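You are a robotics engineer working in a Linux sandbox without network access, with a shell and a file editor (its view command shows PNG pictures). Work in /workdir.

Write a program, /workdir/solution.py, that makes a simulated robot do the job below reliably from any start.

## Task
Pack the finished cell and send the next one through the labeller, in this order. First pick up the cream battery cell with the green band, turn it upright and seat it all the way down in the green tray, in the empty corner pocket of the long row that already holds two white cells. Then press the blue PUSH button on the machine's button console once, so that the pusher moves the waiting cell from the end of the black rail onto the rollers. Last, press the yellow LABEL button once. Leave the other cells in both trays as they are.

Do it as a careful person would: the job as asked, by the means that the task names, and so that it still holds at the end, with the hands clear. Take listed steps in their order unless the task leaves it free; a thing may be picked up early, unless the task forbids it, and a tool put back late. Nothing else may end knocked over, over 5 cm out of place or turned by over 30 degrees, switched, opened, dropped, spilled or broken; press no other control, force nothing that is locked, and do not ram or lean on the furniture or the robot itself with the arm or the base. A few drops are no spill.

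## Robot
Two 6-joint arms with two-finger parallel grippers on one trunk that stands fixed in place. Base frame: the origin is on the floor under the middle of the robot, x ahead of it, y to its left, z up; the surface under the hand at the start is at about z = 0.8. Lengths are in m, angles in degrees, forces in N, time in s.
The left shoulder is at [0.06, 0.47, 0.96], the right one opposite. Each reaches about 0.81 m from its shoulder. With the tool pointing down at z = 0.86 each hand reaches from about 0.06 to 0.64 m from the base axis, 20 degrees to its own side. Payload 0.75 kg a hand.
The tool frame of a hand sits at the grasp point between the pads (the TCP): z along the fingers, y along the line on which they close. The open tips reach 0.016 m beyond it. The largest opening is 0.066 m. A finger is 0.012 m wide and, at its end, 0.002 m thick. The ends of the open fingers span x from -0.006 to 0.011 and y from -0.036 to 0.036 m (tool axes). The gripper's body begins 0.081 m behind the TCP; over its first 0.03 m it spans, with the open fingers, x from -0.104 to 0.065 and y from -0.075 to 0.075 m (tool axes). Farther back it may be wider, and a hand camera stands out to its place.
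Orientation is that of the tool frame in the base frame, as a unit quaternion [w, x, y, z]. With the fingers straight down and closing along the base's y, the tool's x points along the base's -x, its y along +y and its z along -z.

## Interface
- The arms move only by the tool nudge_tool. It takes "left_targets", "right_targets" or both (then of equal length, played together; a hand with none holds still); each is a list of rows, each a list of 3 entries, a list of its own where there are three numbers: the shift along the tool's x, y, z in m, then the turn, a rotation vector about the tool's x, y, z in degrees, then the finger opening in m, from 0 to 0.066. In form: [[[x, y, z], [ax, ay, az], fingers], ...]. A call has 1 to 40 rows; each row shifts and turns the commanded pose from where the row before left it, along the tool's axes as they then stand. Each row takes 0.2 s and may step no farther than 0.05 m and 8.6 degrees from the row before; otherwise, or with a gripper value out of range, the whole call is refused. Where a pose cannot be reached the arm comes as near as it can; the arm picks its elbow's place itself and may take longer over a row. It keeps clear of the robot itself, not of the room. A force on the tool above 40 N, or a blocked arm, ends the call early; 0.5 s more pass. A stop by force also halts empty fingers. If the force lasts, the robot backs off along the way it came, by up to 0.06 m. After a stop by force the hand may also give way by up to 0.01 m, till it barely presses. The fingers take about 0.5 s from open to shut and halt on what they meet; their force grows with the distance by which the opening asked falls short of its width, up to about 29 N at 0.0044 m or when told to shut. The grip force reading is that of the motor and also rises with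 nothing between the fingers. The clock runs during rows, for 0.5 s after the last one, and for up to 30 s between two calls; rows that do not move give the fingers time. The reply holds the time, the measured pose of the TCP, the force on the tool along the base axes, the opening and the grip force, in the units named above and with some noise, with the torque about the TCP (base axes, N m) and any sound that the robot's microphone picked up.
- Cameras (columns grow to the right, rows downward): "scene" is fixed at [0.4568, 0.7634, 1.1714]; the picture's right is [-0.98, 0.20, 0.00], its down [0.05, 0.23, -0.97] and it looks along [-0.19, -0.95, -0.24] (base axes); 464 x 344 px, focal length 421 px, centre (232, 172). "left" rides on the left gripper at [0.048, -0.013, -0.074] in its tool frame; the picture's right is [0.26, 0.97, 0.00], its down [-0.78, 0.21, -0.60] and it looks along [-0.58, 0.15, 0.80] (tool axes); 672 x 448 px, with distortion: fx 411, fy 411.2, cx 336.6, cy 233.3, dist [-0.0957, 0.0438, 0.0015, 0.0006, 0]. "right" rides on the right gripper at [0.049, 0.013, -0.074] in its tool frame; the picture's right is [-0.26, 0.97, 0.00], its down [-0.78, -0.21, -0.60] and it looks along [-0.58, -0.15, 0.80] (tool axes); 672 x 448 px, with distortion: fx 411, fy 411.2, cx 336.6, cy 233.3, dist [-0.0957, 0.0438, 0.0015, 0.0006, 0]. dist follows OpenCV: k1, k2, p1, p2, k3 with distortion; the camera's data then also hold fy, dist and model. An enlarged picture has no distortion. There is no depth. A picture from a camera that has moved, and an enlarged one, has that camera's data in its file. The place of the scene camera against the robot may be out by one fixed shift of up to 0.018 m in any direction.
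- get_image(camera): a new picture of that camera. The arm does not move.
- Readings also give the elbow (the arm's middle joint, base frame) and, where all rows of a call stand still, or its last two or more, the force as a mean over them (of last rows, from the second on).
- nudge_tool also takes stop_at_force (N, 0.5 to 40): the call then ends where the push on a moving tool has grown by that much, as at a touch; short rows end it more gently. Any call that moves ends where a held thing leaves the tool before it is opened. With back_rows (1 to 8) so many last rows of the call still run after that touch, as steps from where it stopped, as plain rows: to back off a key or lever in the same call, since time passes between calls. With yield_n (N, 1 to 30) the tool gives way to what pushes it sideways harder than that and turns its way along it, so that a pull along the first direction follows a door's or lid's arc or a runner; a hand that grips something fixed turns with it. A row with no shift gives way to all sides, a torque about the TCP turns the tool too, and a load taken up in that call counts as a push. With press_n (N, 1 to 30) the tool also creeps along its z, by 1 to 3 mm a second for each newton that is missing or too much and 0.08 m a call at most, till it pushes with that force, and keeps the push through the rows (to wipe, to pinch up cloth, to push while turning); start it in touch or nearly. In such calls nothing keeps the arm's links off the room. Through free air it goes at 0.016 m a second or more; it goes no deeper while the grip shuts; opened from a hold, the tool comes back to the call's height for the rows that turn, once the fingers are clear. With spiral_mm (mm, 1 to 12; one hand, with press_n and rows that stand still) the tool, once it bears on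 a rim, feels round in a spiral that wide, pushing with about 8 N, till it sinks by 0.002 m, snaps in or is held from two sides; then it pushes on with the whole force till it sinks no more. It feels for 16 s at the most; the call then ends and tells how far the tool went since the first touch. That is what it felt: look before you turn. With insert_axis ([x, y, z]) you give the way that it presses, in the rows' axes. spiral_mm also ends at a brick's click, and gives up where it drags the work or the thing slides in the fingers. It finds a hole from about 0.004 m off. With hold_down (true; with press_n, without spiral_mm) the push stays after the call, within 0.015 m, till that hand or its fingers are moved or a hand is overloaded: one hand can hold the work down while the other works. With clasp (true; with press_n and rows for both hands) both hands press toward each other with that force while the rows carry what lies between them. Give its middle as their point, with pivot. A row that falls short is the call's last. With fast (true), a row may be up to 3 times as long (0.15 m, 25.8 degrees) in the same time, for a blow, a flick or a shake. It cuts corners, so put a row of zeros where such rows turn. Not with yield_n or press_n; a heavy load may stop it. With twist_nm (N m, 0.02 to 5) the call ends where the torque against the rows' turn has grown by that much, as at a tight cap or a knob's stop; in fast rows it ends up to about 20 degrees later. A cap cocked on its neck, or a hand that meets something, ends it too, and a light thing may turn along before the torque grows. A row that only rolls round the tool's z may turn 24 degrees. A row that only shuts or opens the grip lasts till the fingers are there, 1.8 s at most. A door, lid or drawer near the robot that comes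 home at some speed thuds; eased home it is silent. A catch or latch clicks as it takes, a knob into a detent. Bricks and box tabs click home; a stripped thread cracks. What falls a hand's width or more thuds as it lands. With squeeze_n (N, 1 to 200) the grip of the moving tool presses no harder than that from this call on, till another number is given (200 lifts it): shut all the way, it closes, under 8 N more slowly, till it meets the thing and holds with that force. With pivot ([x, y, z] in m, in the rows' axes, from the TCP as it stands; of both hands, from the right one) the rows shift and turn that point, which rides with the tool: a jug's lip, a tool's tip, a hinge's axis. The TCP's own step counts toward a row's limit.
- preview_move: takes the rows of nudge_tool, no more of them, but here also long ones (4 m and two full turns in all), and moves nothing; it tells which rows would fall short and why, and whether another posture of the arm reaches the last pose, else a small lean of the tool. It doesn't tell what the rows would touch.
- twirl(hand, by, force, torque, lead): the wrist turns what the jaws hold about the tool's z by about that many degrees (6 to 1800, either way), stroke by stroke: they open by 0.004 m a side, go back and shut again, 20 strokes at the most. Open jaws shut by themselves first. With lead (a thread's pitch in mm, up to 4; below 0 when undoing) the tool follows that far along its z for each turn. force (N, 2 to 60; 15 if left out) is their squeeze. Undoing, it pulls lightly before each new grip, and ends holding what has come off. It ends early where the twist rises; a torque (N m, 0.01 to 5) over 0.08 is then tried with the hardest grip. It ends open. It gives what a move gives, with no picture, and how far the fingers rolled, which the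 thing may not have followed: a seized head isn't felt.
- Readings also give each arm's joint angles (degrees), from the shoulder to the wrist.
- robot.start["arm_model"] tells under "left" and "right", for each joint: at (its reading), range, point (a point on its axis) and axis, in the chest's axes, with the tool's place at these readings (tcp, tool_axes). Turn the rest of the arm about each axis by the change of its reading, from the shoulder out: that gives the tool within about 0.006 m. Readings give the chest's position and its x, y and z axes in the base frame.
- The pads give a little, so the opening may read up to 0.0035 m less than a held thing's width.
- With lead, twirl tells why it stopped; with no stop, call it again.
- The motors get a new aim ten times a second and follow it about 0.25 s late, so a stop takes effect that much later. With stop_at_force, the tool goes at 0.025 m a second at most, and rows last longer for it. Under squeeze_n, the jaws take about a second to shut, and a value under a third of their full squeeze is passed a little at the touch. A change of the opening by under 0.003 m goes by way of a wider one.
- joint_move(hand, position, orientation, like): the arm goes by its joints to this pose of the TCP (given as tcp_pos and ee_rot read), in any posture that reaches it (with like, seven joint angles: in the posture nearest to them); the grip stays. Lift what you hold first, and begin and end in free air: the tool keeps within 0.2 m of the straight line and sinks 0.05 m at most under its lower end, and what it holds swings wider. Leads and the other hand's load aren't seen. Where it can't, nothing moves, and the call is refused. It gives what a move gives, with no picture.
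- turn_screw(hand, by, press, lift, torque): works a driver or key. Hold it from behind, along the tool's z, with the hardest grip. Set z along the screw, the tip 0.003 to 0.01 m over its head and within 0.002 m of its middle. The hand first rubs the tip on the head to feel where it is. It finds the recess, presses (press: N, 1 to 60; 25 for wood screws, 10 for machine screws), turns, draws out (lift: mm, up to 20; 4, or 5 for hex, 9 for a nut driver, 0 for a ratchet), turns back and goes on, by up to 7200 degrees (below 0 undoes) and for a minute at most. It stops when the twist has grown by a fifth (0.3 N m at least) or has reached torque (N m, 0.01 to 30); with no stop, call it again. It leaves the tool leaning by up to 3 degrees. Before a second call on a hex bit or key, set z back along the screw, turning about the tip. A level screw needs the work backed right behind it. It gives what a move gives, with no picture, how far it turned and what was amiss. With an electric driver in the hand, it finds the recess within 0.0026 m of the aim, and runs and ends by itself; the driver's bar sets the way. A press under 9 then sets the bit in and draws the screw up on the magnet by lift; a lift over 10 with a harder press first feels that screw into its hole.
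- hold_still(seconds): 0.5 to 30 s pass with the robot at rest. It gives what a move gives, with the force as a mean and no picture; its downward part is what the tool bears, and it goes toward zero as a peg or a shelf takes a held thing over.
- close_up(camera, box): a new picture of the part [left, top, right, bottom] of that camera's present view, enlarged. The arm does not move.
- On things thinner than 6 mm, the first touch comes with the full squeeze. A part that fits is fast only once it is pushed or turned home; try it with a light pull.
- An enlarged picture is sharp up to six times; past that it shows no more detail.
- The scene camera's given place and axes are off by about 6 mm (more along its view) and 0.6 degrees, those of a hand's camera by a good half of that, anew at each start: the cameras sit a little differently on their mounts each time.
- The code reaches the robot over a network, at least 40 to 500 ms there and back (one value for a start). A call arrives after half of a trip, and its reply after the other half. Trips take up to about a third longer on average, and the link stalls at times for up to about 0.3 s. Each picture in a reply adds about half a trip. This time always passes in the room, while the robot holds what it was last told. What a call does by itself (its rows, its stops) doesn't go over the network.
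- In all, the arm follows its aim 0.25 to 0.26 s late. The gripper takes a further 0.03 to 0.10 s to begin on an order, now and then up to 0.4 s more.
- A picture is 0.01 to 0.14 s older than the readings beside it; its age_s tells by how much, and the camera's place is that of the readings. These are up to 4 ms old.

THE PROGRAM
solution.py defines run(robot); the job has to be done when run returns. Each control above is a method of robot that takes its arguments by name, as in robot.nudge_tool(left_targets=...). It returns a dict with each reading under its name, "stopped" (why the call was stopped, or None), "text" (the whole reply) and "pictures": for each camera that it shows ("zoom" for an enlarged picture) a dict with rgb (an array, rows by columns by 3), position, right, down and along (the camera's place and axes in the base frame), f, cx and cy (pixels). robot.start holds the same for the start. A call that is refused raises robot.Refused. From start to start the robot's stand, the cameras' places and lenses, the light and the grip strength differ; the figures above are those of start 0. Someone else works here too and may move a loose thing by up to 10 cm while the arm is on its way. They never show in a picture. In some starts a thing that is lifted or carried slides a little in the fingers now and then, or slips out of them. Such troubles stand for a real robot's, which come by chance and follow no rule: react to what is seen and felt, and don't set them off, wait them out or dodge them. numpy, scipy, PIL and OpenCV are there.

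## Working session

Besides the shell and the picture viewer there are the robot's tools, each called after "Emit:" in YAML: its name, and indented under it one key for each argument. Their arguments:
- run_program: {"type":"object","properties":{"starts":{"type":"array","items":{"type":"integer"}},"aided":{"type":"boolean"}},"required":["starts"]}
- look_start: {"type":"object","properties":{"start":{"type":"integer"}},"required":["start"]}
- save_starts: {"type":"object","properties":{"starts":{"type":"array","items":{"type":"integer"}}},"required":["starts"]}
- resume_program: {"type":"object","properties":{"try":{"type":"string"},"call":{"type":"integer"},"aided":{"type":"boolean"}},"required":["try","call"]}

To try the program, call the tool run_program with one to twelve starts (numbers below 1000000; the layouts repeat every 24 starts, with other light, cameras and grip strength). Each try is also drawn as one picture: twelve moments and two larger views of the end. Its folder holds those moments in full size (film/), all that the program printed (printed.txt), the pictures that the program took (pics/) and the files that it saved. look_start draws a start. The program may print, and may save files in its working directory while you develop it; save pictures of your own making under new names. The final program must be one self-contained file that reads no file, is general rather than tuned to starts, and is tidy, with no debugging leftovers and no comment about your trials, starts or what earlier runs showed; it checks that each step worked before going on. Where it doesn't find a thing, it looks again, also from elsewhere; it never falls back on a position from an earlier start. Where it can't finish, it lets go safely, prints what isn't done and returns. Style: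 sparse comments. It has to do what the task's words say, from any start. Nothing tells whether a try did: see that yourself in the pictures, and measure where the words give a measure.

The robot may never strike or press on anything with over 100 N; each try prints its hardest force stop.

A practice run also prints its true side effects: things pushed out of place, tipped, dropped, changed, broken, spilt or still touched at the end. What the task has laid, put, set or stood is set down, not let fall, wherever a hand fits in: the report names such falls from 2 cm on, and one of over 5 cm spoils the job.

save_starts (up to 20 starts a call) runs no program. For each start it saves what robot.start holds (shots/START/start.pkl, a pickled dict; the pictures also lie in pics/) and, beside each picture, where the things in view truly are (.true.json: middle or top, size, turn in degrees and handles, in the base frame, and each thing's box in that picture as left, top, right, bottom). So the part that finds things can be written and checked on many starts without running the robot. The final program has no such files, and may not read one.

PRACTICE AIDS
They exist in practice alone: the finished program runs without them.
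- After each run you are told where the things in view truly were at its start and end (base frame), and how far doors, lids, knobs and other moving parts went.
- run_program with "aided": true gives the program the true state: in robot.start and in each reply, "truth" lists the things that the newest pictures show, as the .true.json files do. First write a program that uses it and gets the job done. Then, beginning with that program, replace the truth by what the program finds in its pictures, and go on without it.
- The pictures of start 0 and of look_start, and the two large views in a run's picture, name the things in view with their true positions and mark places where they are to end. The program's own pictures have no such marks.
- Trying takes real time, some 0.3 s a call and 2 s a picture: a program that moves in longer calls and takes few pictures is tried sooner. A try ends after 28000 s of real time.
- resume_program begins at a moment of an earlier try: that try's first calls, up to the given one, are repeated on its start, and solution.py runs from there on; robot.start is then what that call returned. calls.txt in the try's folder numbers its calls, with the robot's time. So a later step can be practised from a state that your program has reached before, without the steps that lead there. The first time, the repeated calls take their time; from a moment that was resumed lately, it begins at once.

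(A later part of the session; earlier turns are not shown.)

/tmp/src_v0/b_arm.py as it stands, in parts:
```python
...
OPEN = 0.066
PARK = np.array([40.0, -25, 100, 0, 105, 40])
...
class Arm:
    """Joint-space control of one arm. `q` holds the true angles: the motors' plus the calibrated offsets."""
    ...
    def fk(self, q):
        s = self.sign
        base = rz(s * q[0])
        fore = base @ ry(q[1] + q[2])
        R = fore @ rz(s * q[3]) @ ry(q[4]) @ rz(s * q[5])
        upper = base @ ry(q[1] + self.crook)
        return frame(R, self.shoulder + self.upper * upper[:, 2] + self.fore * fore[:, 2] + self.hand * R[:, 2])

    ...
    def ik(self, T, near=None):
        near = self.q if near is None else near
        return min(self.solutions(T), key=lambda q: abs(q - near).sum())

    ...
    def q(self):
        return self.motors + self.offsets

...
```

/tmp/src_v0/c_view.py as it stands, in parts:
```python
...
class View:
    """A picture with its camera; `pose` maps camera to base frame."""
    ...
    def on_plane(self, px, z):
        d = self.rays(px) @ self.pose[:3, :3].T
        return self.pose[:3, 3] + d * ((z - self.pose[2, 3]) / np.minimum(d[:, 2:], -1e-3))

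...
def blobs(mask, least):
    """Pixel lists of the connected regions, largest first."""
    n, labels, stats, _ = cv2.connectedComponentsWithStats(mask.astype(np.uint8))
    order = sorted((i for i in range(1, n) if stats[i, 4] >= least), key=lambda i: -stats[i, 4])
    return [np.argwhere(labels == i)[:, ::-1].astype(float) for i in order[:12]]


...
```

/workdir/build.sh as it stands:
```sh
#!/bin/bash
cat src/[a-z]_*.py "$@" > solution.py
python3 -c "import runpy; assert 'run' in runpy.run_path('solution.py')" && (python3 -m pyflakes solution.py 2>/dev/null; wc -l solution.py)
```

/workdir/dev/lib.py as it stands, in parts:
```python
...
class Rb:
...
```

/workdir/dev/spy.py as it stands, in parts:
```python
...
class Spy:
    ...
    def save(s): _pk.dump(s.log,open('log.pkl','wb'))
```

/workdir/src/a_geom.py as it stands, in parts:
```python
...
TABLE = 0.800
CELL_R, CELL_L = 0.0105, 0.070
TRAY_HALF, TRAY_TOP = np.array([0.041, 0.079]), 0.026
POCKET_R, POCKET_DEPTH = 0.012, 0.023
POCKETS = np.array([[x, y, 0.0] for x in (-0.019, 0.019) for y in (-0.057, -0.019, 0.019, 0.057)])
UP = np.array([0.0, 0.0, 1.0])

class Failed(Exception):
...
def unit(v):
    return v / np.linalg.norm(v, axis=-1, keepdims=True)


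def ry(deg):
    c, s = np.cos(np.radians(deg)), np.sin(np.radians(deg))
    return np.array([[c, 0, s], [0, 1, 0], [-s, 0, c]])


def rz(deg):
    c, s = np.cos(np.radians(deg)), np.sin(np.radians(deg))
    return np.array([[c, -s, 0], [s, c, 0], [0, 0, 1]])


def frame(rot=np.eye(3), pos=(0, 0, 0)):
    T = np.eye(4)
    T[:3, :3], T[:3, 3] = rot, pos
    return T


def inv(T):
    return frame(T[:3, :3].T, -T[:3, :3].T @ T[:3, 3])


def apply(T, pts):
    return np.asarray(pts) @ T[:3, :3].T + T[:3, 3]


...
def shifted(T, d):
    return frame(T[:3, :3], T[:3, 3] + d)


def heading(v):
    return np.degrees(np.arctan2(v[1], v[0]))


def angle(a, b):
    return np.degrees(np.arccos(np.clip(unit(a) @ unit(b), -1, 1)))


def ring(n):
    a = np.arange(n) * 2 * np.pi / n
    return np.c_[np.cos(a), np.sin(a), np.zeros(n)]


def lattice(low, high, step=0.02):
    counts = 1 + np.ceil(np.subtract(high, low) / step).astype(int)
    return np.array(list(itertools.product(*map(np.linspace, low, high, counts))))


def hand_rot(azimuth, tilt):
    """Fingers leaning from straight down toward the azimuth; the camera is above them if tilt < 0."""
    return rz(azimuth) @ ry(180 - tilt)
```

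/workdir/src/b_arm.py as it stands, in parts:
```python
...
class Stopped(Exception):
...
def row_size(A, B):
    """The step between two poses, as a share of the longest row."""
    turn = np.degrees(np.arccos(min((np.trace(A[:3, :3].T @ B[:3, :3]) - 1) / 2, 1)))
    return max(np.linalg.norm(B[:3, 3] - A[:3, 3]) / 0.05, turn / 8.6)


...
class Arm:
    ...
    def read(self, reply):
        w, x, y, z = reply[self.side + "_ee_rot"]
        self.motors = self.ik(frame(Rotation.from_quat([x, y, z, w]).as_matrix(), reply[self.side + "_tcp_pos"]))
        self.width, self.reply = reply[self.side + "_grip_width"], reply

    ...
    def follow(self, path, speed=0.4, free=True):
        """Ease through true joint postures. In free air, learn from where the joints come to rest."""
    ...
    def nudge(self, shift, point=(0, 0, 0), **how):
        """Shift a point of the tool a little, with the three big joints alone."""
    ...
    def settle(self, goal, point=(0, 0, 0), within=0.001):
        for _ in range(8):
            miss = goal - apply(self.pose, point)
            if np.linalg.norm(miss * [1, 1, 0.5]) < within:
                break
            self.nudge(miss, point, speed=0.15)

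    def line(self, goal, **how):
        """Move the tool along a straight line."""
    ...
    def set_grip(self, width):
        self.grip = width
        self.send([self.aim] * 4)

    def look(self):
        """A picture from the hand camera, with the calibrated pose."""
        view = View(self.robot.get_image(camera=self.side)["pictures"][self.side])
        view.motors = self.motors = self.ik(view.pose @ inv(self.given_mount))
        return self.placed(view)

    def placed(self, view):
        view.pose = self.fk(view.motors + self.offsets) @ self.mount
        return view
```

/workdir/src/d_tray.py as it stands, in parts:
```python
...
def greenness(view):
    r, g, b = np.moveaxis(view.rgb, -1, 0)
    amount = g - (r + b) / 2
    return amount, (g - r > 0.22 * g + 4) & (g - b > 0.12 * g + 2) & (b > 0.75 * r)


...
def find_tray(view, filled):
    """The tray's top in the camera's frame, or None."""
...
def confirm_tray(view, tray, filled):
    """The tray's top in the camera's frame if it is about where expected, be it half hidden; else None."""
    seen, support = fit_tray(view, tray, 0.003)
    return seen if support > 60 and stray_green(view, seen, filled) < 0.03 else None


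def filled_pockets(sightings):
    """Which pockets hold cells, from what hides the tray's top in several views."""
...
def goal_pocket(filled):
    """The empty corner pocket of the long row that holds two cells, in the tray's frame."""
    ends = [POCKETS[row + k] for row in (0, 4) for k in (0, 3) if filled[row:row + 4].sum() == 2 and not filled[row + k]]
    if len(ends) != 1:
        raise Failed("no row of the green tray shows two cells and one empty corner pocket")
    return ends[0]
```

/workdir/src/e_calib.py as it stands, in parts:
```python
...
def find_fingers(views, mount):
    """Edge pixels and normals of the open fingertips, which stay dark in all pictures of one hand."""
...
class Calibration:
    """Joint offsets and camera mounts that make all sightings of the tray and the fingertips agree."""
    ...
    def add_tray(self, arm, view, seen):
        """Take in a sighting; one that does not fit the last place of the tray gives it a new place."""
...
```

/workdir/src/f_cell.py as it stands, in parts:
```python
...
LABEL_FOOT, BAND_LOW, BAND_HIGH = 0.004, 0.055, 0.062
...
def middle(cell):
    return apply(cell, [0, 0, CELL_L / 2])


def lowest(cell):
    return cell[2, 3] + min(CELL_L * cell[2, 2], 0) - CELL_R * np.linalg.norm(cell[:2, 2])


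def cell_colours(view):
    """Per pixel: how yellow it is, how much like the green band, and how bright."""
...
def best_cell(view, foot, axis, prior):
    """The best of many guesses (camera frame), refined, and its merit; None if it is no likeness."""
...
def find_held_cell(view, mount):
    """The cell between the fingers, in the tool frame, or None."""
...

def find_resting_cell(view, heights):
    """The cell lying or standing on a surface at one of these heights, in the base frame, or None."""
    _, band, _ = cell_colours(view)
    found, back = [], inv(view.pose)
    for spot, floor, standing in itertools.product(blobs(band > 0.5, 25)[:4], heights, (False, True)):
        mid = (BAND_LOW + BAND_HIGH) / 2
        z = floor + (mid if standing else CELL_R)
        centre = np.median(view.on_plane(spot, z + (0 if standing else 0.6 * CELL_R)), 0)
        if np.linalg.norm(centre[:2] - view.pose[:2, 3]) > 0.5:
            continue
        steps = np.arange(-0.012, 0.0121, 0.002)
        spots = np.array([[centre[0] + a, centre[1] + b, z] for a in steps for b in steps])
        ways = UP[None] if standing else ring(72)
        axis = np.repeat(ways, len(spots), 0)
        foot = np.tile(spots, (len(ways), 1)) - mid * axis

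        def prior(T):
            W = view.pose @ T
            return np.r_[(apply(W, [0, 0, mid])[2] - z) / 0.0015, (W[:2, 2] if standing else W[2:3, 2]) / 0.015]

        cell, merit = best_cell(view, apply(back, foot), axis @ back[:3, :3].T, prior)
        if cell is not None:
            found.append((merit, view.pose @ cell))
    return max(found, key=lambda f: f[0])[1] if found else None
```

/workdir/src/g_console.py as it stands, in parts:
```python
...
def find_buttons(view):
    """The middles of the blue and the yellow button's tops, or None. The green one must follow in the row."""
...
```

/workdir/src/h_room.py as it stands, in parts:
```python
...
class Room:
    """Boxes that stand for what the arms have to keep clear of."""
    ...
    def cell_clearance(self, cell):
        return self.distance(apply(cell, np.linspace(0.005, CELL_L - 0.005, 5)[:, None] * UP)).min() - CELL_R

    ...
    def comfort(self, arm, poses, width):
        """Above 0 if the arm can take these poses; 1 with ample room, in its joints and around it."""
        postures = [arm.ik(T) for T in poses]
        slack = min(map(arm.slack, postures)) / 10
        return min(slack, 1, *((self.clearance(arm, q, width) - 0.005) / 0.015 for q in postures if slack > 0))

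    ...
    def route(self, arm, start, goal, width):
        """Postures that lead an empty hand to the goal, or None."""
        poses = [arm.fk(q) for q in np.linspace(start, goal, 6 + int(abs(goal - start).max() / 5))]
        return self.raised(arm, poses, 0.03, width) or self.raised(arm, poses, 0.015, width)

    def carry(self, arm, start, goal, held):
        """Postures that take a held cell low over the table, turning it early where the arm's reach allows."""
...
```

```bash
cd /workdir && python3 - <<'EOF'
s=open('src/f_cell.py').read()
a=s.index('def find_resting_cell(')
s=s[:a]+'''def supports(tray, spot, standing):
    """Heights on which a cell could rest if its band is above this spot."""
    local = apply(inv(tray), spot)
    outside = (abs(local[:2]) - TRAY_HALF).max()
    in_pocket = standing and np.linalg.norm((POCKETS - local)[:, :2], axis=1).min() < 0.012
    return [TABLE] * int(outside > 0) + [TABLE + TRAY_TOP] * int(outside < 0.025) + [SEAT] * int(in_pocket)


def find_resting_cell(view, tray):
    """The cell lying or standing on the table or the tray, in the base frame, or None."""
    _, band, _ = cell_colours(view)
    found, back, mid = [], inv(view.pose), (BAND_LOW + BAND_HIGH) / 2
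    for spot, floor, standing in itertools.product(blobs(band > 0.5, 25)[:4], (TABLE, SEAT, TABLE + TRAY_TOP), (False, True)):
        z = floor + (mid if standing else CELL_R)
        centre = np.median(view.on_plane(spot, z + (0 if standing else 0.6 * CELL_R)), 0)
        if np.linalg.norm(centre[:2] - view.pose[:2, 3]) > 0.5 or floor not in supports(tray, centre, standing):
            continue
        spots = lattice((-0.012, -0.012, 0), (0.012, 0.012, 0), 0.002) + [*centre[:2], z]
        ways = UP[None] if standing else ring(72)
        axis = np.repeat(ways, len(spots), 0)
        foot = np.tile(spots, (len(ways), 1)) - mid * axis

        def prior(T):
            W = view.pose @ T
            return np.r_[(apply(W, [0, 0, mid])[2] - z) / 0.0015, (W[:2, 2] if standing else W[2:3, 2]) / 0.015]

        cell, merit = best_cell(view, apply(back, foot), axis @ back[:3, :3].T, prior)
        if cell is not None:
            found.append((merit, view.pose @ cell))
    return max(found, key=lambda f: f[0])[1] if found else None
'''
open('src/f_cell.py','w').write(s)
s=open('src/a_geom.py').read()
s=s.replace('''POCKET_R, POCKET_DEPTH = 0.012, 0.023
''','''POCKET_R, POCKET_DEPTH = 0.012, 0.023
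SEAT = TABLE + TRAY_TOP - POCKET_DEPTH
''')
open('src/a_geom.py','w').write(s)
EOF
cat > src/i_plan.py <<'EOF'


# ---------------------------------------------------------------- planning
# `held` is the cell's frame in the tool frame, so that the tool's pose is the cell's times its inverse.

RELEASE = 0.044
TIP = np.array([0.0033, 0, 0.016])


def lying(centre, azimuth):
    """A cell on its side with its foot toward the azimuth."""
    return frame(rz(azimuth) @ ry(-90), centre) @ frame(pos=(0, 0, -CELL_L / 2))


def hold(lean, height=0.055, flip=0):
    """A grasp at this height of the cell, with the fingers leaning from square toward its foot."""
    tool = frame(hand_rot(0, lean) @ rz(flip), (CELL_L / 2 - height, 0, 0.009))
    return inv(tool) @ lying((0, 0, 0), 0)


def as_resting(cell, azimuth):
    """The cell exactly level, or exactly upright and turned to the azimuth."""
    if cell[2, 2] > 0.7:
        return frame(rz(azimuth), middle(cell) - CELL_L / 2 * UP)
    return lying(middle(cell), heading(-cell[:, 2]))


def backed_off(T, share=1.0):
    return shifted(T, share * (0.03 * UP - 0.035 * T[:3, 2]))


def camera_at(arm, target, azimuth, tilt, distance):
    """The tool pose that shows the target just above the fingertips."""
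    R, mount = hand_rot(azimuth, tilt), arm.mount
    return frame(R, target - R @ apply(mount, distance * unit(np.array([0, -0.18, 1]))))


def grasp_comfort(room, arm, cell, held, width=OPEN):
    grasp = cell @ inv(held)
    return room.comfort(arm, [grasp, backed_off(grasp)], width)


def best_seating(room, arm, held, tray, pocket):
    """How well the arm can seat the cell as held, and at which azimuth; facing the tray shows it best."""
    rim = apply(tray, pocket)
    inward = heading(rim - tray[:3, 3])
    options = [(grasp_comfort(room, arm, frame(rz(a), rim - POCKET_DEPTH * UP), held, RELEASE), a) for a in range(0, 360, 10)]
    return max(((c + 0.1 * (np.cos(np.radians(a - inward)) - 1), a) for c, a in options if c > 0), default=(-1, None))


def seating_holds(room, arms, tray, pocket):
    """The arms and grasps that can seat the cell, each with its merit."""
    options = [(best_seating(room, arm, hold(lean), tray, pocket)[0] - 0.015 * abs(lean - 35), arm, hold(lean))
               for arm in arms for lean in (35, 29, 42, 50)]
    return [option for option in options if option[0] > -0.5]


def best_grasp(room, cell, holds):
    """The merit, arm, hold and azimuth of the best way to take the cell."""
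    options = [(merit + comfort, arm, held, a) for merit, arm, held in holds
               for a in (range(0, 360, 15) if cell[2, 2] > 0.7 else [0])
               if (comfort := grasp_comfort(room, arm, as_resting(cell, a), held)) > 0.1]
    return max(options, key=lambda option: option[0], default=None)


def free_places(room, near):
    """Poses of the cell lying on free table, nearest first."""
    spots = lattice((0.29, -0.3, TABLE + CELL_R), (0.41, 0.35, TABLE + CELL_R), 0.04)
    for spot in sorted(spots, key=lambda p: np.linalg.norm(p - near)):
        for azimuth in range(0, 360, 30):
            if room.cell_clearance(lying(spot, azimuth)) > 0.03:
                yield lying(spot, azimuth)


def best_laying(room, arm, start, held, holds):
    """Where to lay a held cell so that it can be taken afresh with one of these holds, and the way there."""
    fallback = None
    for cell in free_places(room, apply(start, middle(held))):
        for place in (cell, cell @ frame(rz(180))):
            if grasp_comfort(room, arm, place, held, RELEASE) < 0.4:
                continue
            after = best_grasp(room, cell, holds)
            merit = after[0] if after else -1
            if fallback is None or merit > fallback[0]:
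                if path := room.carry(arm, start, shifted(place, 0.015 * UP) @ inv(held), held):
                    fallback = merit, place, path
            if fallback and (fallback[0] > 1.4 or not holds):
                return fallback
    return fallback


def pressing_pose(R, spot):
    """The tool pose that puts the lowest edge of the shut fingertips on the spot."""
    return frame(R, spot - R @ (TIP - [0.005 * np.clip(5 * R[2, 0], -1, 1), 0, 0]))


def best_pressing(room, arms, buttons):
    """The arm and the orientation that reach all these buttons with the least lean."""
    options = []
    for arm, azimuth, tilt in itertools.product(arms, range(-90, 91, 10), range(0, 51, 5)):
        R = hand_rot(azimuth, tilt)
        down = room.comfort(arm, [pressing_pose(R, b + 0.008 * UP) for b in buttons], 0.0)
        if down > 0:
            above = room.comfort(arm, [backed_off(pressing_pose(R, b)) for b in buttons], OPEN)
            options.append((min(down, above) - 0.015 * tilt, arm, R))
    if not options:
        raise Failed("the buttons are out of reach")
    return max(options, key=lambda option: option[0])[1:]
EOF
cat > src/j_job.py <<'EOF'


# ---------------------------------------------------------------- the job

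SURVEY = [(40, 18, 0.32), (180, -45, 0.25), (80, 18, 0.28), (-90, -50, 0.25)]  # the right arm's azimuth, tilt, distance
SEARCH = [(40, 10, 0.3), (180, -35, 0.3), (60, 30, 0.3), (-90, -35, 0.3), (0, 20, 0.3), (130, -10, 0.25)]
SWEEP = [np.array([x, y, TABLE]) for x in (0.35, 0.48) for y in (0.08, -0.08, 0.24, -0.24, 0.4, -0.4)]


class Job:
    def __init__(self, robot):
        self.robot = robot
        self.arms = [Arm(robot, "left"), Arm(robot, "right")]
        self.calibration = Calibration(self.arms)
        self.tray = self.console = self.cell = self.held = self.pocket = None
        self.filled = np.zeros(len(POCKETS), bool)
        self.seated = False

    def room(self):
        room = Room(self.tray, self.filled, self.console)
        if self.seated:
            room.add(self.cell, (-CELL_R, -CELL_R, 0), (CELL_R, CELL_R, CELL_L))
        return room

    def go(self, arm, goal):
        """Take an empty hand to a posture, with the other one parked. False if there is no clear way."""
        for other in self.arms:
            if other is not arm:
                self.park(other)
        room = self.room()
        path = room.route(arm, arm.q, goal, arm.grip)
        if path is None:
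            legs = room.route(arm, arm.q, PARK, arm.grip), room.route(arm, PARK, goal, arm.grip)
            path = legs[0] + legs[1] if all(legs) else None
        if path:
            arm.follow(path, speed=0.6)
        return bool(path)

    def park(self, arm):
        if abs(arm.q - PARK).max() > 10:
            path = self.room().route(arm, arm.q, PARK, arm.grip)
            if path is None:
                raise Failed(f"the {arm.side} arm has no clear way back")
            arm.follow(path, speed=0.6, free=False)

    def look_from(self, arm, target, azimuth, tilt, distance):
        """A picture of the target, or None if the arm cannot get there. Notes the console in passing."""
        pose = camera_at(arm, target, arm.sign * azimuth, tilt, distance)
        if self.room().comfort(arm, [pose], OPEN) < 0.3 or not self.go(arm, arm.ik(pose)):
            return None
        view = arm.look()
        if self.console is None:
            self.note_console(view)
        return view

    def look_around(self, spots, each=2):
        """Pictures of these spots and then of the whole bench, from several sides."""
        for spot in list(spots) + SWEEP:
            arms = sorted(self.arms, key=lambda arm: np.linalg.norm(arm.pose[:3, 3] - spot))
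            views = (self.look_from(arm, spot, *how) for arm in arms for how in SEARCH)
            yield from itertools.islice(filter(None, views), each)

    def note_console(self, view):
        if buttons := find_buttons(view):
            blue, yellow = buttons
            self.console = frame(rz(heading(blue - yellow) - 90), blue)
        return bool(buttons)

    def note_cell(self, view):
        cell = find_resting_cell(view, self.tray)
        if cell is not None:
            self.cell = cell
        return cell is not None

    def survey(self):
        """Find the tray and the console, and calibrate both arms on the tray."""
        start = [View(pic) for pic in self.robot.start["pictures"].values()]
        patches = [view.on_plane(blob, TABLE + TRAY_TOP) for view in start for blob in blobs(greenness(view)[1], 300)[:2]]
        hints = [np.median(p, 0) for p in patches if 0.02 < p.std(0).max() < 0.07]
        for arm in self.arms:
            self.park(arm)
        pictures, sightings = {arm: [] for arm in self.arms}, {arm: [] for arm in self.arms}
        for spot, arm in itertools.product(hints + SWEEP, self.arms):
            if len(sightings[arm]) >= 2 and arm in self.calibration.fingers:
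                continue
            for how in SURVEY:
                view = self.look_from(arm, spot if self.tray is None else self.tray[:3, 3], *how)
                if view is None:
                    continue
                pictures[arm].append(view)
                if len(pictures[arm]) > 1 and (fingers := find_fingers(pictures[arm], arm.mount)):
                    self.calibration.fingers[arm] = fingers
                if (seen := find_tray(view, self.filled)) is not None:
                    sightings[arm].append((view, self.calibration.add_tray(arm, view, seen)))
                    self.tray = self.calibration.tray
        if not all(sightings.values()):
            raise Failed("the green tray was not found")
        self.filled = filled_pockets(sum(sightings.values(), []))
        self.pocket = goal_pocket(self.filled)
        views = [arm.placed(view) for arm in self.arms for view in pictures[arm]]
        if not any(map(self.note_console, itertools.chain(views, self.look_around([])))):
            raise Failed("the console was not found")
        any(map(self.note_cell, views + start))

    def find_tray_again(self, view):
        """Follow the tray to where this picture shows it."""
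        seen = confirm_tray(view, self.tray, self.filled)
        if seen is None and (seen := find_tray(view, self.filled)) is not None:
            seen = max((seen, seen @ frame(rz(180))), key=lambda T: (view.pose @ T)[:3, 0] @ self.tray[:3, 0])
        if seen is not None:
            now = view.pose @ seen
            rim = apply(now, self.pocket)
            self.tray = frame(rz(heading(now[:, 0])), rim) @ frame(pos=-self.pocket)
        return seen is not None

    def find_cell(self):
        for view in self.look_around([] if self.cell is None else [middle(self.cell)], each=3):
            self.find_tray_again(view)
            if self.note_cell(view):
                return
        raise Failed("the cream cell was not found")

    def pick(self, arm, held, azimuth):
        """Close in on the cell, looking at each step. False if it is no longer where it was."""
        grasp = as_resting(self.cell, azimuth) @ inv(held)
        if not self.go(arm, arm.ik(backed_off(grasp))):
            raise Failed("there is no clear way to the cell")
        for share, leeway in ((0.35, 0.015), (0, 0.008), (0, 0.006)):
            found = self.note_cell(arm.look())
            before, grasp = grasp, as_resting(self.cell, azimuth) @ inv(held)
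            if not found or np.linalg.norm((grasp - before)[:3, 3]) > leeway or angle(grasp[:3, 1], before[:3, 1]) > 12:
                arm.line(backed_off(before), speed=0.2)
                return False
            if share or np.linalg.norm((grasp - arm.pose)[:3, 3]) > 0.005:
                arm.line(backed_off(grasp, share), speed=0.15)
            arm.settle(backed_off(grasp, share)[:3, 3], within=0.0012)
        arm.set_grip(0.03)
        arm.set_grip(0.0)
        self.held = held
        self.check_grip(arm)
        arm.line(shifted(arm.pose, (0.015 + max(self.tray[2, 3] - lowest(self.cell), 0) * self.in_tray()) * UP), speed=0.15)
        self.check_grip(arm)
        return True

    def in_tray(self):
        return bool((abs(apply(inv(self.tray), middle(self.cell))[:2]) < TRAY_HALF).all())

    def check_grip(self, arm):
        if abs(arm.width - 2 * CELL_R) > 0.005:
            raise Stopped("the cell is not between the fingers")

    def gauge(self, arm):
        """Measure how the cell sits in the fingers; the picture is returned."""
        self.check_grip(arm)
        view = arm.look()
        held = find_held_cell(view, arm.mount)
        if held is not None:
            self.held = held
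        return view

    def let_go(self, arm):
        self.cell, self.held = arm.pose @ self.held, None
        arm.set_grip(RELEASE)
        arm.line(backed_off(arm.pose), speed=0.15)
        arm.set_grip(OPEN)

    def sink(self, arm, onto, most):
        """Lower the held cell's foot over a spot until it bears on something or has gone far enough; its height."""
        foot = self.held[:3, 3]
        while True:
            before = apply(arm.pose, foot)
            arm.nudge(np.r_[onto[:2] - before[:2], -0.005], foot, speed=0.05, free=False)
            height = apply(arm.pose, foot)[2]
            if before[2] - height < 0.0015 or height < onto[2] - most:
                return height

    def lay_down(self, arm, holds):
        laying = best_laying(self.room(), arm, arm.pose, self.held, holds)
        if laying is None:
            raise Failed("there is no free place to lay the cell")
        _, place, path = laying
        arm.follow(path)
        self.check_grip(arm)
        arm.line(shifted(place, 0.002 * UP) @ inv(self.held), speed=0.1)
        self.sink(arm, place[:3, 3], 0.004)
        self.let_go(arm)

    def bring(self, arm):
        """Hold the cell upright over the pocket, as one picture shows both. False if this grasp will not do."""
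        azimuth = None
        for _ in range(6):
            rim = apply(self.tray, self.pocket)
            if azimuth is None:
                azimuth = best_seating(self.room(), arm, self.held, self.tray, self.pocket)[1]
            if azimuth is None:
                return False
            goal = frame(rz(azimuth), rim + 0.014 * UP) @ inv(self.held)
            if row_size(arm.pose, goal) < 0.6:
                arm.line(goal, speed=0.15)
            elif path := self.room().carry(arm, arm.pose, goal, self.held):
                arm.follow(path)
            else:
                return False
            if not self.find_tray_again(self.gauge(arm)):
                self.back_away(arm)
            cell = arm.pose @ self.held
            off = np.linalg.norm(cell[:3, 3] - apply(self.tray, self.pocket) - 0.014 * UP)
            if off < 0.005 and angle(cell[:3, 2], UP) < 2:
                return True
            if off > 0.015 or angle(cell[:3, 2], UP) > 5:
                azimuth = None
        return False

    def back_away(self, arm):
        """Look for the tray from farther off, with the cell in the hand."""
        start = arm.pose
        for shift in ((0.04, 0, -0.04), (0.07, 0.05, -0.06), (0.07, -0.05, -0.06), (0.12, 0, -0.08)):
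            pose = start @ frame(pos=shift)
            if self.room().comfort(arm, [pose], 2 * CELL_R) > 0:
                arm.line(pose, speed=0.3)
                if self.find_tray_again(self.gauge(arm)):
                    return
        raise Failed("the green tray is no longer to be seen")

    def seat(self, arm):
        """Put the held cell into its pocket and let go. False if it would not go in."""
        for aside in [np.zeros(3)] * 3 + list(0.0012 * ring(5)):
            if not self.bring(arm):
                return False
            rim = apply(self.tray, self.pocket)
            arm.settle(rim + aside + 0.003 * UP, self.held[:3, 3], within=0.0007)
            if self.sink(arm, rim + aside, 0.005) < rim[2] - 0.004:
                cell = arm.pose @ self.held
                arm.line(frame(rz(heading(cell[:, 0])), rim - POCKET_DEPTH * UP) @ inv(self.held), speed=0.08, free=False)
                self.sink(arm, rim, POCKET_DEPTH + 0.012)
                self.find_tray_again(self.gauge(arm))
                if apply(arm.pose, self.held[:3, 3])[2] < self.tray[2, 3] - POCKET_DEPTH + 0.004:
                    self.let_go(arm)
                    return True
            arm.line(shifted(arm.pose, (rim[2] + 0.014 - apply(arm.pose, self.held[:3, 3])[2]) * UP), speed=0.1)
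        return False

    def is_seated(self):
        foot = as_resting(self.cell, 0)[:3, 3] - apply(self.tray, self.pocket - POCKET_DEPTH * UP)
        return self.cell[2, 2] > 0.98 and np.linalg.norm(foot) < 0.007

    def recover(self, arm):
        """After a stop: keep what is still held, else open and rise."""
        if self.held is not None and abs(arm.width - 2 * CELL_R) > 0.005:
            self.cell, self.held = arm.pose @ self.held, None
        if self.held is None:
            arm.set_grip(OPEN)
        arm.line(shifted(arm.pose, 0.03 * UP), speed=0.2, free=False)

    def pack(self):
        arm, fresh = None, self.cell is not None
        for _ in range(12):
            try:
                holds = seating_holds(self.room(), self.arms, self.tray, self.pocket)
                if not holds:
                    raise Failed("the pocket is out of reach")
                if self.held is None:
                    if not fresh:
                        self.find_cell()
                    fresh = False
                    if self.is_seated():
                        self.seated = True
                        return
                    plan = best_grasp(self.room(), self.cell, holds)
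                    _, arm, held, azimuth = plan or self.turning_grasp()
                    if not self.pick(arm, held, azimuth):
                        continue
                    if plan is None:
                        self.lay_down(arm, holds)
                        continue
                self.gauge(arm)
                if not self.seat(arm):
                    self.lay_down(arm, holds)
            except Stopped:
                for each in self.arms:
                    if each is arm or abs(each.q - PARK).max() > 10:
                        self.recover(each)
        raise Failed("the cell would not go into its pocket")

    def turning_grasp(self):
        """Any grasp from above, for a cell that has to be laid elsewhere first."""
        holds = [(-0.01 * abs(lean) - 0.002 * flip, arm, hold(lean, CELL_L / 2, flip))
                 for arm in self.arms for lean in (0, 15, -15, 30, -30, 45, -45) for flip in (0, 180)]
        plan = best_grasp(self.room(), self.cell, holds)
        if plan is None:
            raise Failed("the cell lies where no hand can take it")
        return plan

    def buttons(self):
        return apply(self.console, [[0, 0, 0], [0, -BUTTON_PITCH, 0]])

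    def press(self, which):
        arm, R = best_pressing(self.room(), self.arms, self.buttons())
        if not self.go(arm, arm.ik(backed_off(pressing_pose(R, self.buttons()[which])))):
            raise Failed("there is no clear way to the buttons")
        self.note_console(arm.look())
        self.robot.get_image(camera="scene")
        arm.set_grip(0.0)
        ready = pressing_pose(R, self.buttons()[which] + 0.008 * UP)
        arm.line(ready, speed=0.15)
        arm.settle(ready[:3, 3])
        for _ in range(4):
            arm.nudge(-0.005 * UP, speed=0.05, free=False)
        arm.nudge(-0.012 * UP, speed=0.05, free=False)
        arm.look()
        arm.line(ready, speed=0.15, free=False)
        arm.line(backed_off(ready), speed=0.2)
        arm.set_grip(OPEN)
        for _ in range(3):
            arm.look()
            self.robot.get_image(camera="scene")
            self.robot.hold_still(seconds=2)


def run(robot):
    job = Job(robot)
    job.survey()
    job.pack()
    job.press(0)
    job.press(1)
    for arm in job.arms:
        job.park(arm)
EOF
cat > dev/trace.py <<'EOF'

import time as _time, traceback as _tb
_run=run
def _mm(v): return np.round(1000*np.asarray(v),1)
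def _wrap(cls,name,post=None):
    f=getattr(cls,name)
    def g(self,*a,**k):
        try: r=f(self,*a,**k)
        except Exception as e:
            if not getattr(e,'told',0): _out('EXC',name,repr(e)); e.told=1
            raise
        _out(name,r if isinstance(r,(bool,float,np.bool_)) else '',*(post(self,a,r) if post else ()))
        return r
    setattr(cls,name,g)
_lines=[]
def _out(*a):
    _lines.append('%d t%.0f '%(len(_spy.log)-1,_spy.t)+' '.join(str(x) for x in a))
def _true(n='labelled cell'):
    c=_spy.truth.get(n); return (c.get('centre'),c.get('yaw'),c.get('tilt')) if c else ''
def _foot(j,arm): return 'foot-rim',_mm(apply(arm.pose,j.held[:3,3])-apply(j.tray,j.pocket)),'tilt',np.degrees((arm.pose@j.held)[:2,2]).round(1),_true()
def run(robot):
    global _spy
    np.set_printoptions(precision=1,suppress=True,linewidth=200)
    _spy=Spy(robot)
    _wrap(Job,'survey',lambda j,a,r:([x.offsets.round(1) for x in j.arms],'n',len(j.calibration.sightings),len(j.calibration.places),'cost',round(j.calibration.cost,1),'tray',_mm(j.tray[:3,3]),'con',_mm(j.console[:3,3]),round(heading(j.console[:,0]),1)))
    _wrap(Job,'note_cell',lambda j,a,r:(_mm(middle(j.cell)),round(heading(-j.cell[:,2])),round(j.cell[2,2],2),_true()) if r else ())
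    _wrap(Job,'pick',lambda j,a,r:(a[0].side,a[0].q.round(),a[0].width,_true()))
    _wrap(Job,'gauge',lambda j,a,r:(_mm(j.held[:3,3]),np.degrees(j.held[:2,2]).round(1)))
    _wrap(Job,'bring',lambda j,a,r:(a[0].q.round(),*_foot(j,a[0])))
    _wrap(Job,'sink',lambda j,a,r:_foot(j,a[0]))
    for n in ('seat','lay_down','recover','back_away','find_cell','pack','press','turning_grasp'): _wrap(Job,n)
    _wrap(Job,'find_tray_again',lambda j,a,r:(_mm(j.tray[:3,3]),))
    _wrap(Job,'note_console',lambda j,a,r:(_mm(j.console[:3,3]),) if r else ())
    _wrap(Arm,'nudge',lambda A,a,r:(_mm(a[0]),'->',_mm(A.pose[:3,3]),A.reply[A.side+'_force']))
    t0=_time.process_time()
    try: _run(_spy)
    except Exception: print(_tb.format_exc()[-900:])
    finally:
        _spy.save(); open('trace.txt','w').write('\n'.join(_lines)+'\n'); print('cpu %.0f'%(_time.process_time()-t0))
EOF
cat > dev/t_plan.py <<'EOF'
exec(open('/workdir/dev/lib.py').read())
st=pickle.load(open('/workdir/shots/0/start.pkl','rb')); arms=[Arm(Rb(st),h) for h in ('left','right')]
filled=np.array([1,1,0,0,1,0,0,0],bool); pk=goal_pocket(filled)
for dy in (0,-.05,-.1):
    tray=frame(pos=(.39,.01+dy,.826)); con=frame(pos=(.517,.031+dy,.861)); room=Room(tray,filled,con)
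    t=time.time(); holds=seating_holds(room,arms,tray,pk); print([(round(m,2),a.side) for m,a,h in holds],time.time()-t)
    cell=lying(np.array([.38,.195+dy,.8105]),90); m,arm,held,az=best_grasp(room,cell,holds); G=cell@inv(held)
    c,az=best_seating(room,arm,held,tray,pk); goal=frame(rz(az),apply(tray,pk)+.014*UP)@inv(held)
    print(m,arm.side,arm.ik(G),c,az,arm.ik(goal))
    t=time.time(); p=room.carry(arm,shifted(G,.015*UP),goal,held); print(time.time()-t,np.array([lowest(arm.fk(q)@held)-.8 for q in p])[::2]*1000)
    t=time.time(); arm,R=best_pressing(room,arms,apply(con,[[0,0,0],[0,-.04,0]])); print(arm.side,heading(R[:,2]),angle(R[:,2],-UP),arm.ik(pressing_pose(R,con[:3,3])),time.time()-t)
    for r in (Room(None,filled,None),room):
        print([[round(r.comfort(a,[camera_at(a,tray[:3,3],a.sign*az,ti,d)],OPEN),1) for az,ti,d in SURVEY] for a in arms])
EOF
python3 dev/t_plan.py; ./build.sh dev/spy.py dev/trace.py
```

```text
[(np.float64(1.0), 'left'), (np.float64(0.36), 'left'), (np.float64(0.89), 'left'), (np.float64(0.69), 'left'), (np.float64(0.55), 'right'), (np.float64(-0.04), 'right'), (np.float64(0.83), 'right'), (np.float64(0.62), 'right')] 0.21535658836364746
1.775488220693925 left [ 51.98  45.75  72.81 -20.69  90.31 147.25] 0.9999626960497541 110 [ 43.67  16.96 120.16 112.13  23.09  50.31]
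0.07639050483703613 [20.61 19.26 20.21 21.47 28.81 29.77 28.65 26.82 29.   27.74 17.8  18.34 20.75 19.55 30.11 42.1  46.56 50.79 52.2  40.  ]
left -50.0 25.000000000000004 [42.9  46.2  56.2   3.76 52.83 -8.71] 0.3410780429840088
[[1, 1, 1, np.float64(-0.5)], [1, 1, 1, np.float64(-0.4)]]
[[1, 1, 1, 1], [1, 1, 1, 1]]
[(np.float64(1.0), 'left'), (np.float64(0.36), 'left'), (np.float64(0.89), 'left'), (np.float64(0.69), 'left'), (np.float64(0.62), 'right'), (np.float64(-0.04), 'right'), (np.float64(0.86), 'right'), (np.float64(0.65), 'right')] 0.2284243106842041
1.3910892820647458 right [ 56.32  59.17  46.2   25.62  47.37 -46.62] 0.6155637574205894 160 [ 74.74  53.66  51.84 -55.04  84.94 -74.6 ]
0.15259623527526855 [15.   15.43 15.75 16.08 16.53 17.23 18.26 19.71 21.64 31.18 41.21 45.53 48.14 48.89]
right 40.0 19.999999999999993 [45.14 53.83 40.44 -1.92 65.81  5.62] 0.22738170623779297
[[1, 1, 1, np.float64(-0.5)], [1, 1, 1, np.float64(-0.4)]]
[[1, 1, 1, 1], [1, 1, 1, 1]]
[(np.float64(1.0), 'left'), (np.float64(0.36), 'left'), (np.float64(0.89), 'left'), (np.float64(0.69), 'left'), (np.float64(0.97), 'right'), (np.float64(0.34), 'right'), (np.float64(0.87), 'right'), (np.float64(0.67), 'right')] 0.15007400512695312
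1.750345817421955 right [ 53.36  49.01  66.39  32.25  39.91 -57.18] 0.974820292777784 150 [ 72.83  49.06  60.82 -53.03  88.62 -66.52]
0.10038113594055176 [15.   15.43 15.76 16.08 16.51 17.14 18.06 19.34 21.06 27.95 38.82 44.05 47.91 50.46 40.  ]
right 10.0 15.000000000000018 [43.76 50.61 45.67 -8.73 71.37 35.65] 0.24886083602905273
[[1, 1, 1, np.float64(-0.5)], [1, 1, 1, np.float64(-0.4)]]
[[1, 1, 1, 1], [1, 1, 1, 1]]
1330 solution.py
```

Emit:
run_program:
  starts: [0,1,2]
  aided: true

```text
start 0: the program ran to its end; ended at 309 s after 119 calls; force stops 0; side effects: none; picture: runs/012_start0/film.png
truly, at the start (base frame, m): labelled cell middle [0.38, 0.195, 0.811], turned 0.0 degrees; green finished tray pocket two top [0.371, 0.067, 0.803], turned 180.0 degrees; blue push button middle [0.517, 0.031, 0.857], slid to -0.0 (shut 0.0, open 0.003); yellow label button middle [0.517, -0.009, 0.857], slid to -0.0 (shut 0.0, open 0.003); stock cell middle [0.371, -0.047, 0.838], turned -90.0 degrees; stock cell middle [0.371, -0.009, 0.838], turned -90.0 degrees; stock cell middle [0.409, -0.047, 0.838], turned -90.0 degrees; green finished tray middle [0.39, 0.01, 0.813], turned 180.0 degrees; red emergency stop middle [0.517, -0.142, 0.877], slid to 0.0 (shut 0.0, open 0.006); black reset button middle [0.517, -0.089, 0.857], slid to -0.0 (shut 0.0, open 0.003); green cycle button middle [0.517, -0.049, 0.857], slid to -0.0 (shut 0.0, open 0.003); white feed button middle [0.517, 0.071, 0.857], slid to -0.0 (shut 0.0, open 0.003); new cell middle [0.519, 0.153, 0.838], turned -61.0 degrees; new cell middle [0.519, 0.191, 0.838], turned -99.0 degrees; red main switch middle [0.571, -0.142, 0.862], turned to 90.0 degrees (shut 0.0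, open 90.0); new cell middle [0.519, 0.229, 0.838], turned 94.0 degrees
truly, at the end (base frame, m): labelled cell middle [0.377, 0.064, 0.838], turned 52.0 degrees; green finished tray pocket two top [0.377, 0.065, 0.803], turned 178.0 degrees; blue push button middle [0.517, 0.031, 0.857], slid to -0.0 (shut 0.0, open 0.003); yellow label button middle [0.517, -0.009, 0.857], slid to -0.0 (shut 0.0, open 0.003); new cell middle [0.519, 0.267, 0.838], turned -111.0 degrees; new cell middle [0.519, 0.229, 0.838], turned 94.0 degrees; new cell middle [0.519, 0.191, 0.838], turned -99.0 degrees; cleaning brush middle [0.52, -0.37, 0.817], turned -96.0 degrees; red emergency stop middle [0.517, -0.142, 0.877], slid to 0.0 (shut 0.0, open 0.006); stock cell middle [0.372, -0.049, 0.838], turned -92.0 degrees; new cell middle [0.557, 0.267, 0.838], turned 129.0 degrees; new cell middle [0.519, 0.153, 0.838], turned -61.0 degrees
truly, parts that move: blue push button slides from 0 (shut) to 3 (open) mm: -0 at the start, -0 to 1.1 on the way, -0 at the end; yellow label button slides from 0 (shut) to 3 (open) mm: -0 at the start, -0 to 3 on the way, -0 at the end; red emergency stop slides from 0 (shut) to 6 (open) mm: 0 at the start, 0 to 0 on the way, 0 at the end; black reset button slides from 0 (shut) to 3 (open) mm: -0 at the start, -0 to -0 on the way, -0 at the end; green cycle button slides from 0 (shut) to 3 (open) mm: -0 at the start, -0 to -0 on the way, -0 at the end; white feed button slides from 0 (shut) to 3 (open) mm: -0 at the start, -0 to -0 on the way, -0 at the end; red main switch turns from 0 (shut) to 90 (open) degrees: 90 at the start, 90 to 90 on the way, 90 at the end; red tester probe slides from 0 (shut) to 13 (open) mm: 0 at the start, 0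 to 0 on the way, 0 at the end
cpu 15

start 1: the program ran to its end; ended at 348 s after 151 calls; force stops 0; side effects: none; picture: runs/012_start1/film.png
truly, at the start (base frame, m): labelled cell middle [0.38, 0.145, 0.811], turned 0.0 degrees; green finished tray pocket two top [0.371, 0.017, 0.803], turned -180.0 degrees; blue push button middle [0.517, -0.019, 0.857], slid to -0.0 (shut 0.0, open 0.003); yellow label button middle [0.517, -0.059, 0.857], slid to -0.0 (shut 0.0, open 0.003); stock cell middle [0.371, -0.097, 0.838], turned -90.0 degrees; stock cell middle [0.409, -0.097, 0.838], turned -90.0 degrees; stock cell middle [0.371, -0.059, 0.838], turned -90.0 degrees; red emergency stop middle [0.517, -0.192, 0.877], slid to 0.0 (shut 0.0, open 0.006); green finished tray middle [0.39, -0.04, 0.813], turned -180.0 degrees; black reset button middle [0.517, -0.139, 0.857], slid to -0.0 (shut 0.0, open 0.003); green cycle button middle [0.517, -0.099, 0.857], slid to -0.0 (shut 0.0, open 0.003); red main switch middle [0.571, -0.192, 0.862], turned to 90.0 degrees (shut 0.0, open 90.0); white feed button middle [0.517, 0.021, 0.857], slid to -0.0 (shut 0.0, open 0.003); new cell middle [0.519, 0.103, 0.838], turned -61.0 degrees; new cell middle [0.519, 0.141, 0.838], turned -99.0 degrees; new cell middle [0.519, 0.179, 0.838], turned 94.0 degrees
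truly, at the end (base frame, m): labelled cell middle [0.377, 0.019, 0.838], turned 101.0 degrees; green finished tray pocket two top [0.375, 0.019, 0.803], turned 178.0 degrees; blue push button middle [0.517, -0.019, 0.857], slid to -0.0 (shut 0.0, open 0.003); yellow label button middle [0.517, -0.059, 0.857], slid to -0.0 (shut 0.0, open 0.003); stock cell middle [0.372, -0.095, 0.838], turned -92.0 degrees; red emergency stop middle [0.517, -0.192, 0.877], slid to 0.0 (shut 0.0, open 0.006); stock cell middle [0.41, -0.096, 0.838], turned -92.0 degrees; stock cell middle [0.373, -0.057, 0.838], turned -92.0 degrees; cleaning brush middle [0.52, -0.42, 0.817], turned -96.0 degrees; new cell middle [0.519, 0.179, 0.838], turned 94.0 degrees
truly, parts that move: blue push button slides from 0 (shut) to 3 (open) mm: -0 at the start, -0 to 3 on the way, -0 at the end; yellow label button slides from 0 (shut) to 3 (open) mm: -0 at the start, -0 to 3 on the way, -0 at the end; red emergency stop slides from 0 (shut) to 6 (open) mm: 0 at the start, 0 to 0 on the way, 0 at the end; black reset button slides from 0 (shut) to 3 (open) mm: -0 at the start, -0 to -0 on the way, -0 at the end; green cycle button slides from 0 (shut) to 3 (open) mm: -0 at the start, -0 to -0 on the way, -0 at the end; red main switch turns from 0 (shut) to 90 (open) degrees: 90 at the start, 90 to 90 on the way, 90 at the end; white feed button slides from 0 (shut) to 3 (open) mm: -0 at the start, -0 to -0 on the way, -0 at the end; red tester probe slides from 0 (shut) to 13 (open) mm: 0 at the start, 0 to 0 on the way, 0 at the end
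cpu 18

start 2: the program ran to its end; ended at 185 s after 66 calls; force stops 1, the hardest at 40 N; side effects: none; picture: runs/012_start2/film.png
truly, at the start (base frame, m): labelled cell middle [0.38, 0.095, 0.811], turned 0.0 degrees; green finished tray pocket two top [0.371, -0.033, 0.803], turned -180.0 degrees; blue push button middle [0.517, -0.069, 0.857], slid to -0.0 (shut 0.0, open 0.003); yellow label button middle [0.517, -0.109, 0.857], slid to -0.0 (shut 0.0, open 0.003); stock cell middle [0.371, -0.147, 0.838], turned -90.0 degrees; red emergency stop middle [0.517, -0.242, 0.877], slid to 0.0 (shut 0.0, open 0.006); stock cell middle [0.409, -0.147, 0.838], turned -90.0 degrees; stock cell middle [0.371, -0.109, 0.838], turned -90.0 degrees; black reset button middle [0.517, -0.189, 0.857], slid to -0.0 (shut 0.0, open 0.003); green cycle button middle [0.517, -0.149, 0.857], slid to -0.0 (shut 0.0, open 0.003); green finished tray middle [0.39, -0.09, 0.813], turned -180.0 degrees; red main switch middle [0.571, -0.242, 0.862], turned to 90.0 degrees (shut 0.0, open 90.0); white feed button middle [0.517, -0.029, 0.857], slid to -0.0 (shut 0.0, open 0.003); new cell middle [0.519, 0.091, 0.838], turned -99.0 degrees; new cell middle [0.519, 0.129, 0.838], turned 94.0 degrees; new cell middle [0.519, 0.053, 0.838], turned -61.0 degrees
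truly, at the end (base frame, m): labelled cell middle [0.371, -0.031, 0.838], turned 90.0 degrees; green finished tray pocket two top [0.371, -0.033, 0.803], turned -180.0 degrees; blue push button middle [0.517, -0.069, 0.857], slid to -0.0 (shut 0.0, open 0.003); yellow label button middle [0.517, -0.109, 0.857], slid to -0.0 (shut 0.0, open 0.003); white feed button middle [0.517, -0.029, 0.857], slid to -0.0 (shut 0.0, open 0.003); green cycle button middle [0.517, -0.149, 0.857], slid to -0.0 (shut 0.0, open 0.003); new cell middle [0.519, 0.053, 0.838], turned -61.0 degrees; purple returned cell middle [0.557, 0.053, 0.838], turned -20.0 degrees; stock cell middle [0.409, -0.147, 0.838], turned -90.0 degrees; new cell middle [0.519, 0.091, 0.838], turned -99.0 degrees; green finished tray middle [0.39, -0.09, 0.813], turned -180.0 degrees; blue returned cell middle [0.557, 0.091, 0.838], turned -70.0 degrees; stock cell middle [0.371, -0.109, 0.838], turned -90.0 degrees; black infeed tray middle [0.538, 0.11, 0.813], turned -90.0 degrees; stock cell middle [0.371, -0.147, 0.838], turned -90.0 degrees; new cell middle [0.519, 0.129, 0.838], turned 94.0 degrees
truly, parts that move: blue push button slides from 0 (shut) to 3 (open) mm: -0 at the start, -0 to 2.1 on the way, -0 at the end; yellow label button slides from 0 (shut) to 3 (open) mm: -0 at the start, -0 to -0 on the way, -0 at the end; red emergency stop slides from 0 (shut) to 6 (open) mm: 0 at the start, 0 to 0 on the way, 0 at the end; black reset button slides from 0 (shut) to 3 (open) mm: -0 at the start, -0 to -0 on the way, -0 at the end; green cycle button slides from 0 (shut) to 3 (open) mm: -0 at the start, -0 to -0 on the way, -0 at the end; red main switch turns from 0 (shut) to 90 (open)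 degrees: 90 at the start, 90 to 90 on the way, 90 at the end; white feed button slides from 0 (shut) to 3 (open) mm: -0 at the start, -0 to -0 on the way, -0 at the end
Traceback (most recent call last):
  File "solution.py", line 1327, in run
    try: _run(_spy)
         ~~~~^^^^^^
  File "solution.py", line 1273, in run
    job.press(0)
    ~~~~~~~~~^^^
  File "solution.py", line 1299, in g
    try: r=f(self,*a,**k)
           ~^^^^^^^^^^^^^
  File "solution.py", line 1260, in press
    arm.line(ready, speed=0.15, free=False)
    ~~~~~~~~^^^^^^^^^^^^^^^^^^^^^^^^^^^^^^^
  File "solution.py", line 241, in line
    self.follow(path, **how)
    ~~~~~~~~~~~^^^^^^^^^^^^^
  File "solution.py", line 210, in follow
    self.send(aims)
    ~~~~~~~~~^^^^^^
  File "solution.py", line 186, in send
    raise Stopped(self.reply["stopped"] or f"the {self.side} arm did not get there")
<run_path>.Stopped: stopped in row 5 (right hand): the force on the tool passed its limit at 40 N (the readings are from after the stop); the commanded pose is now the measured one

cpu 14
```

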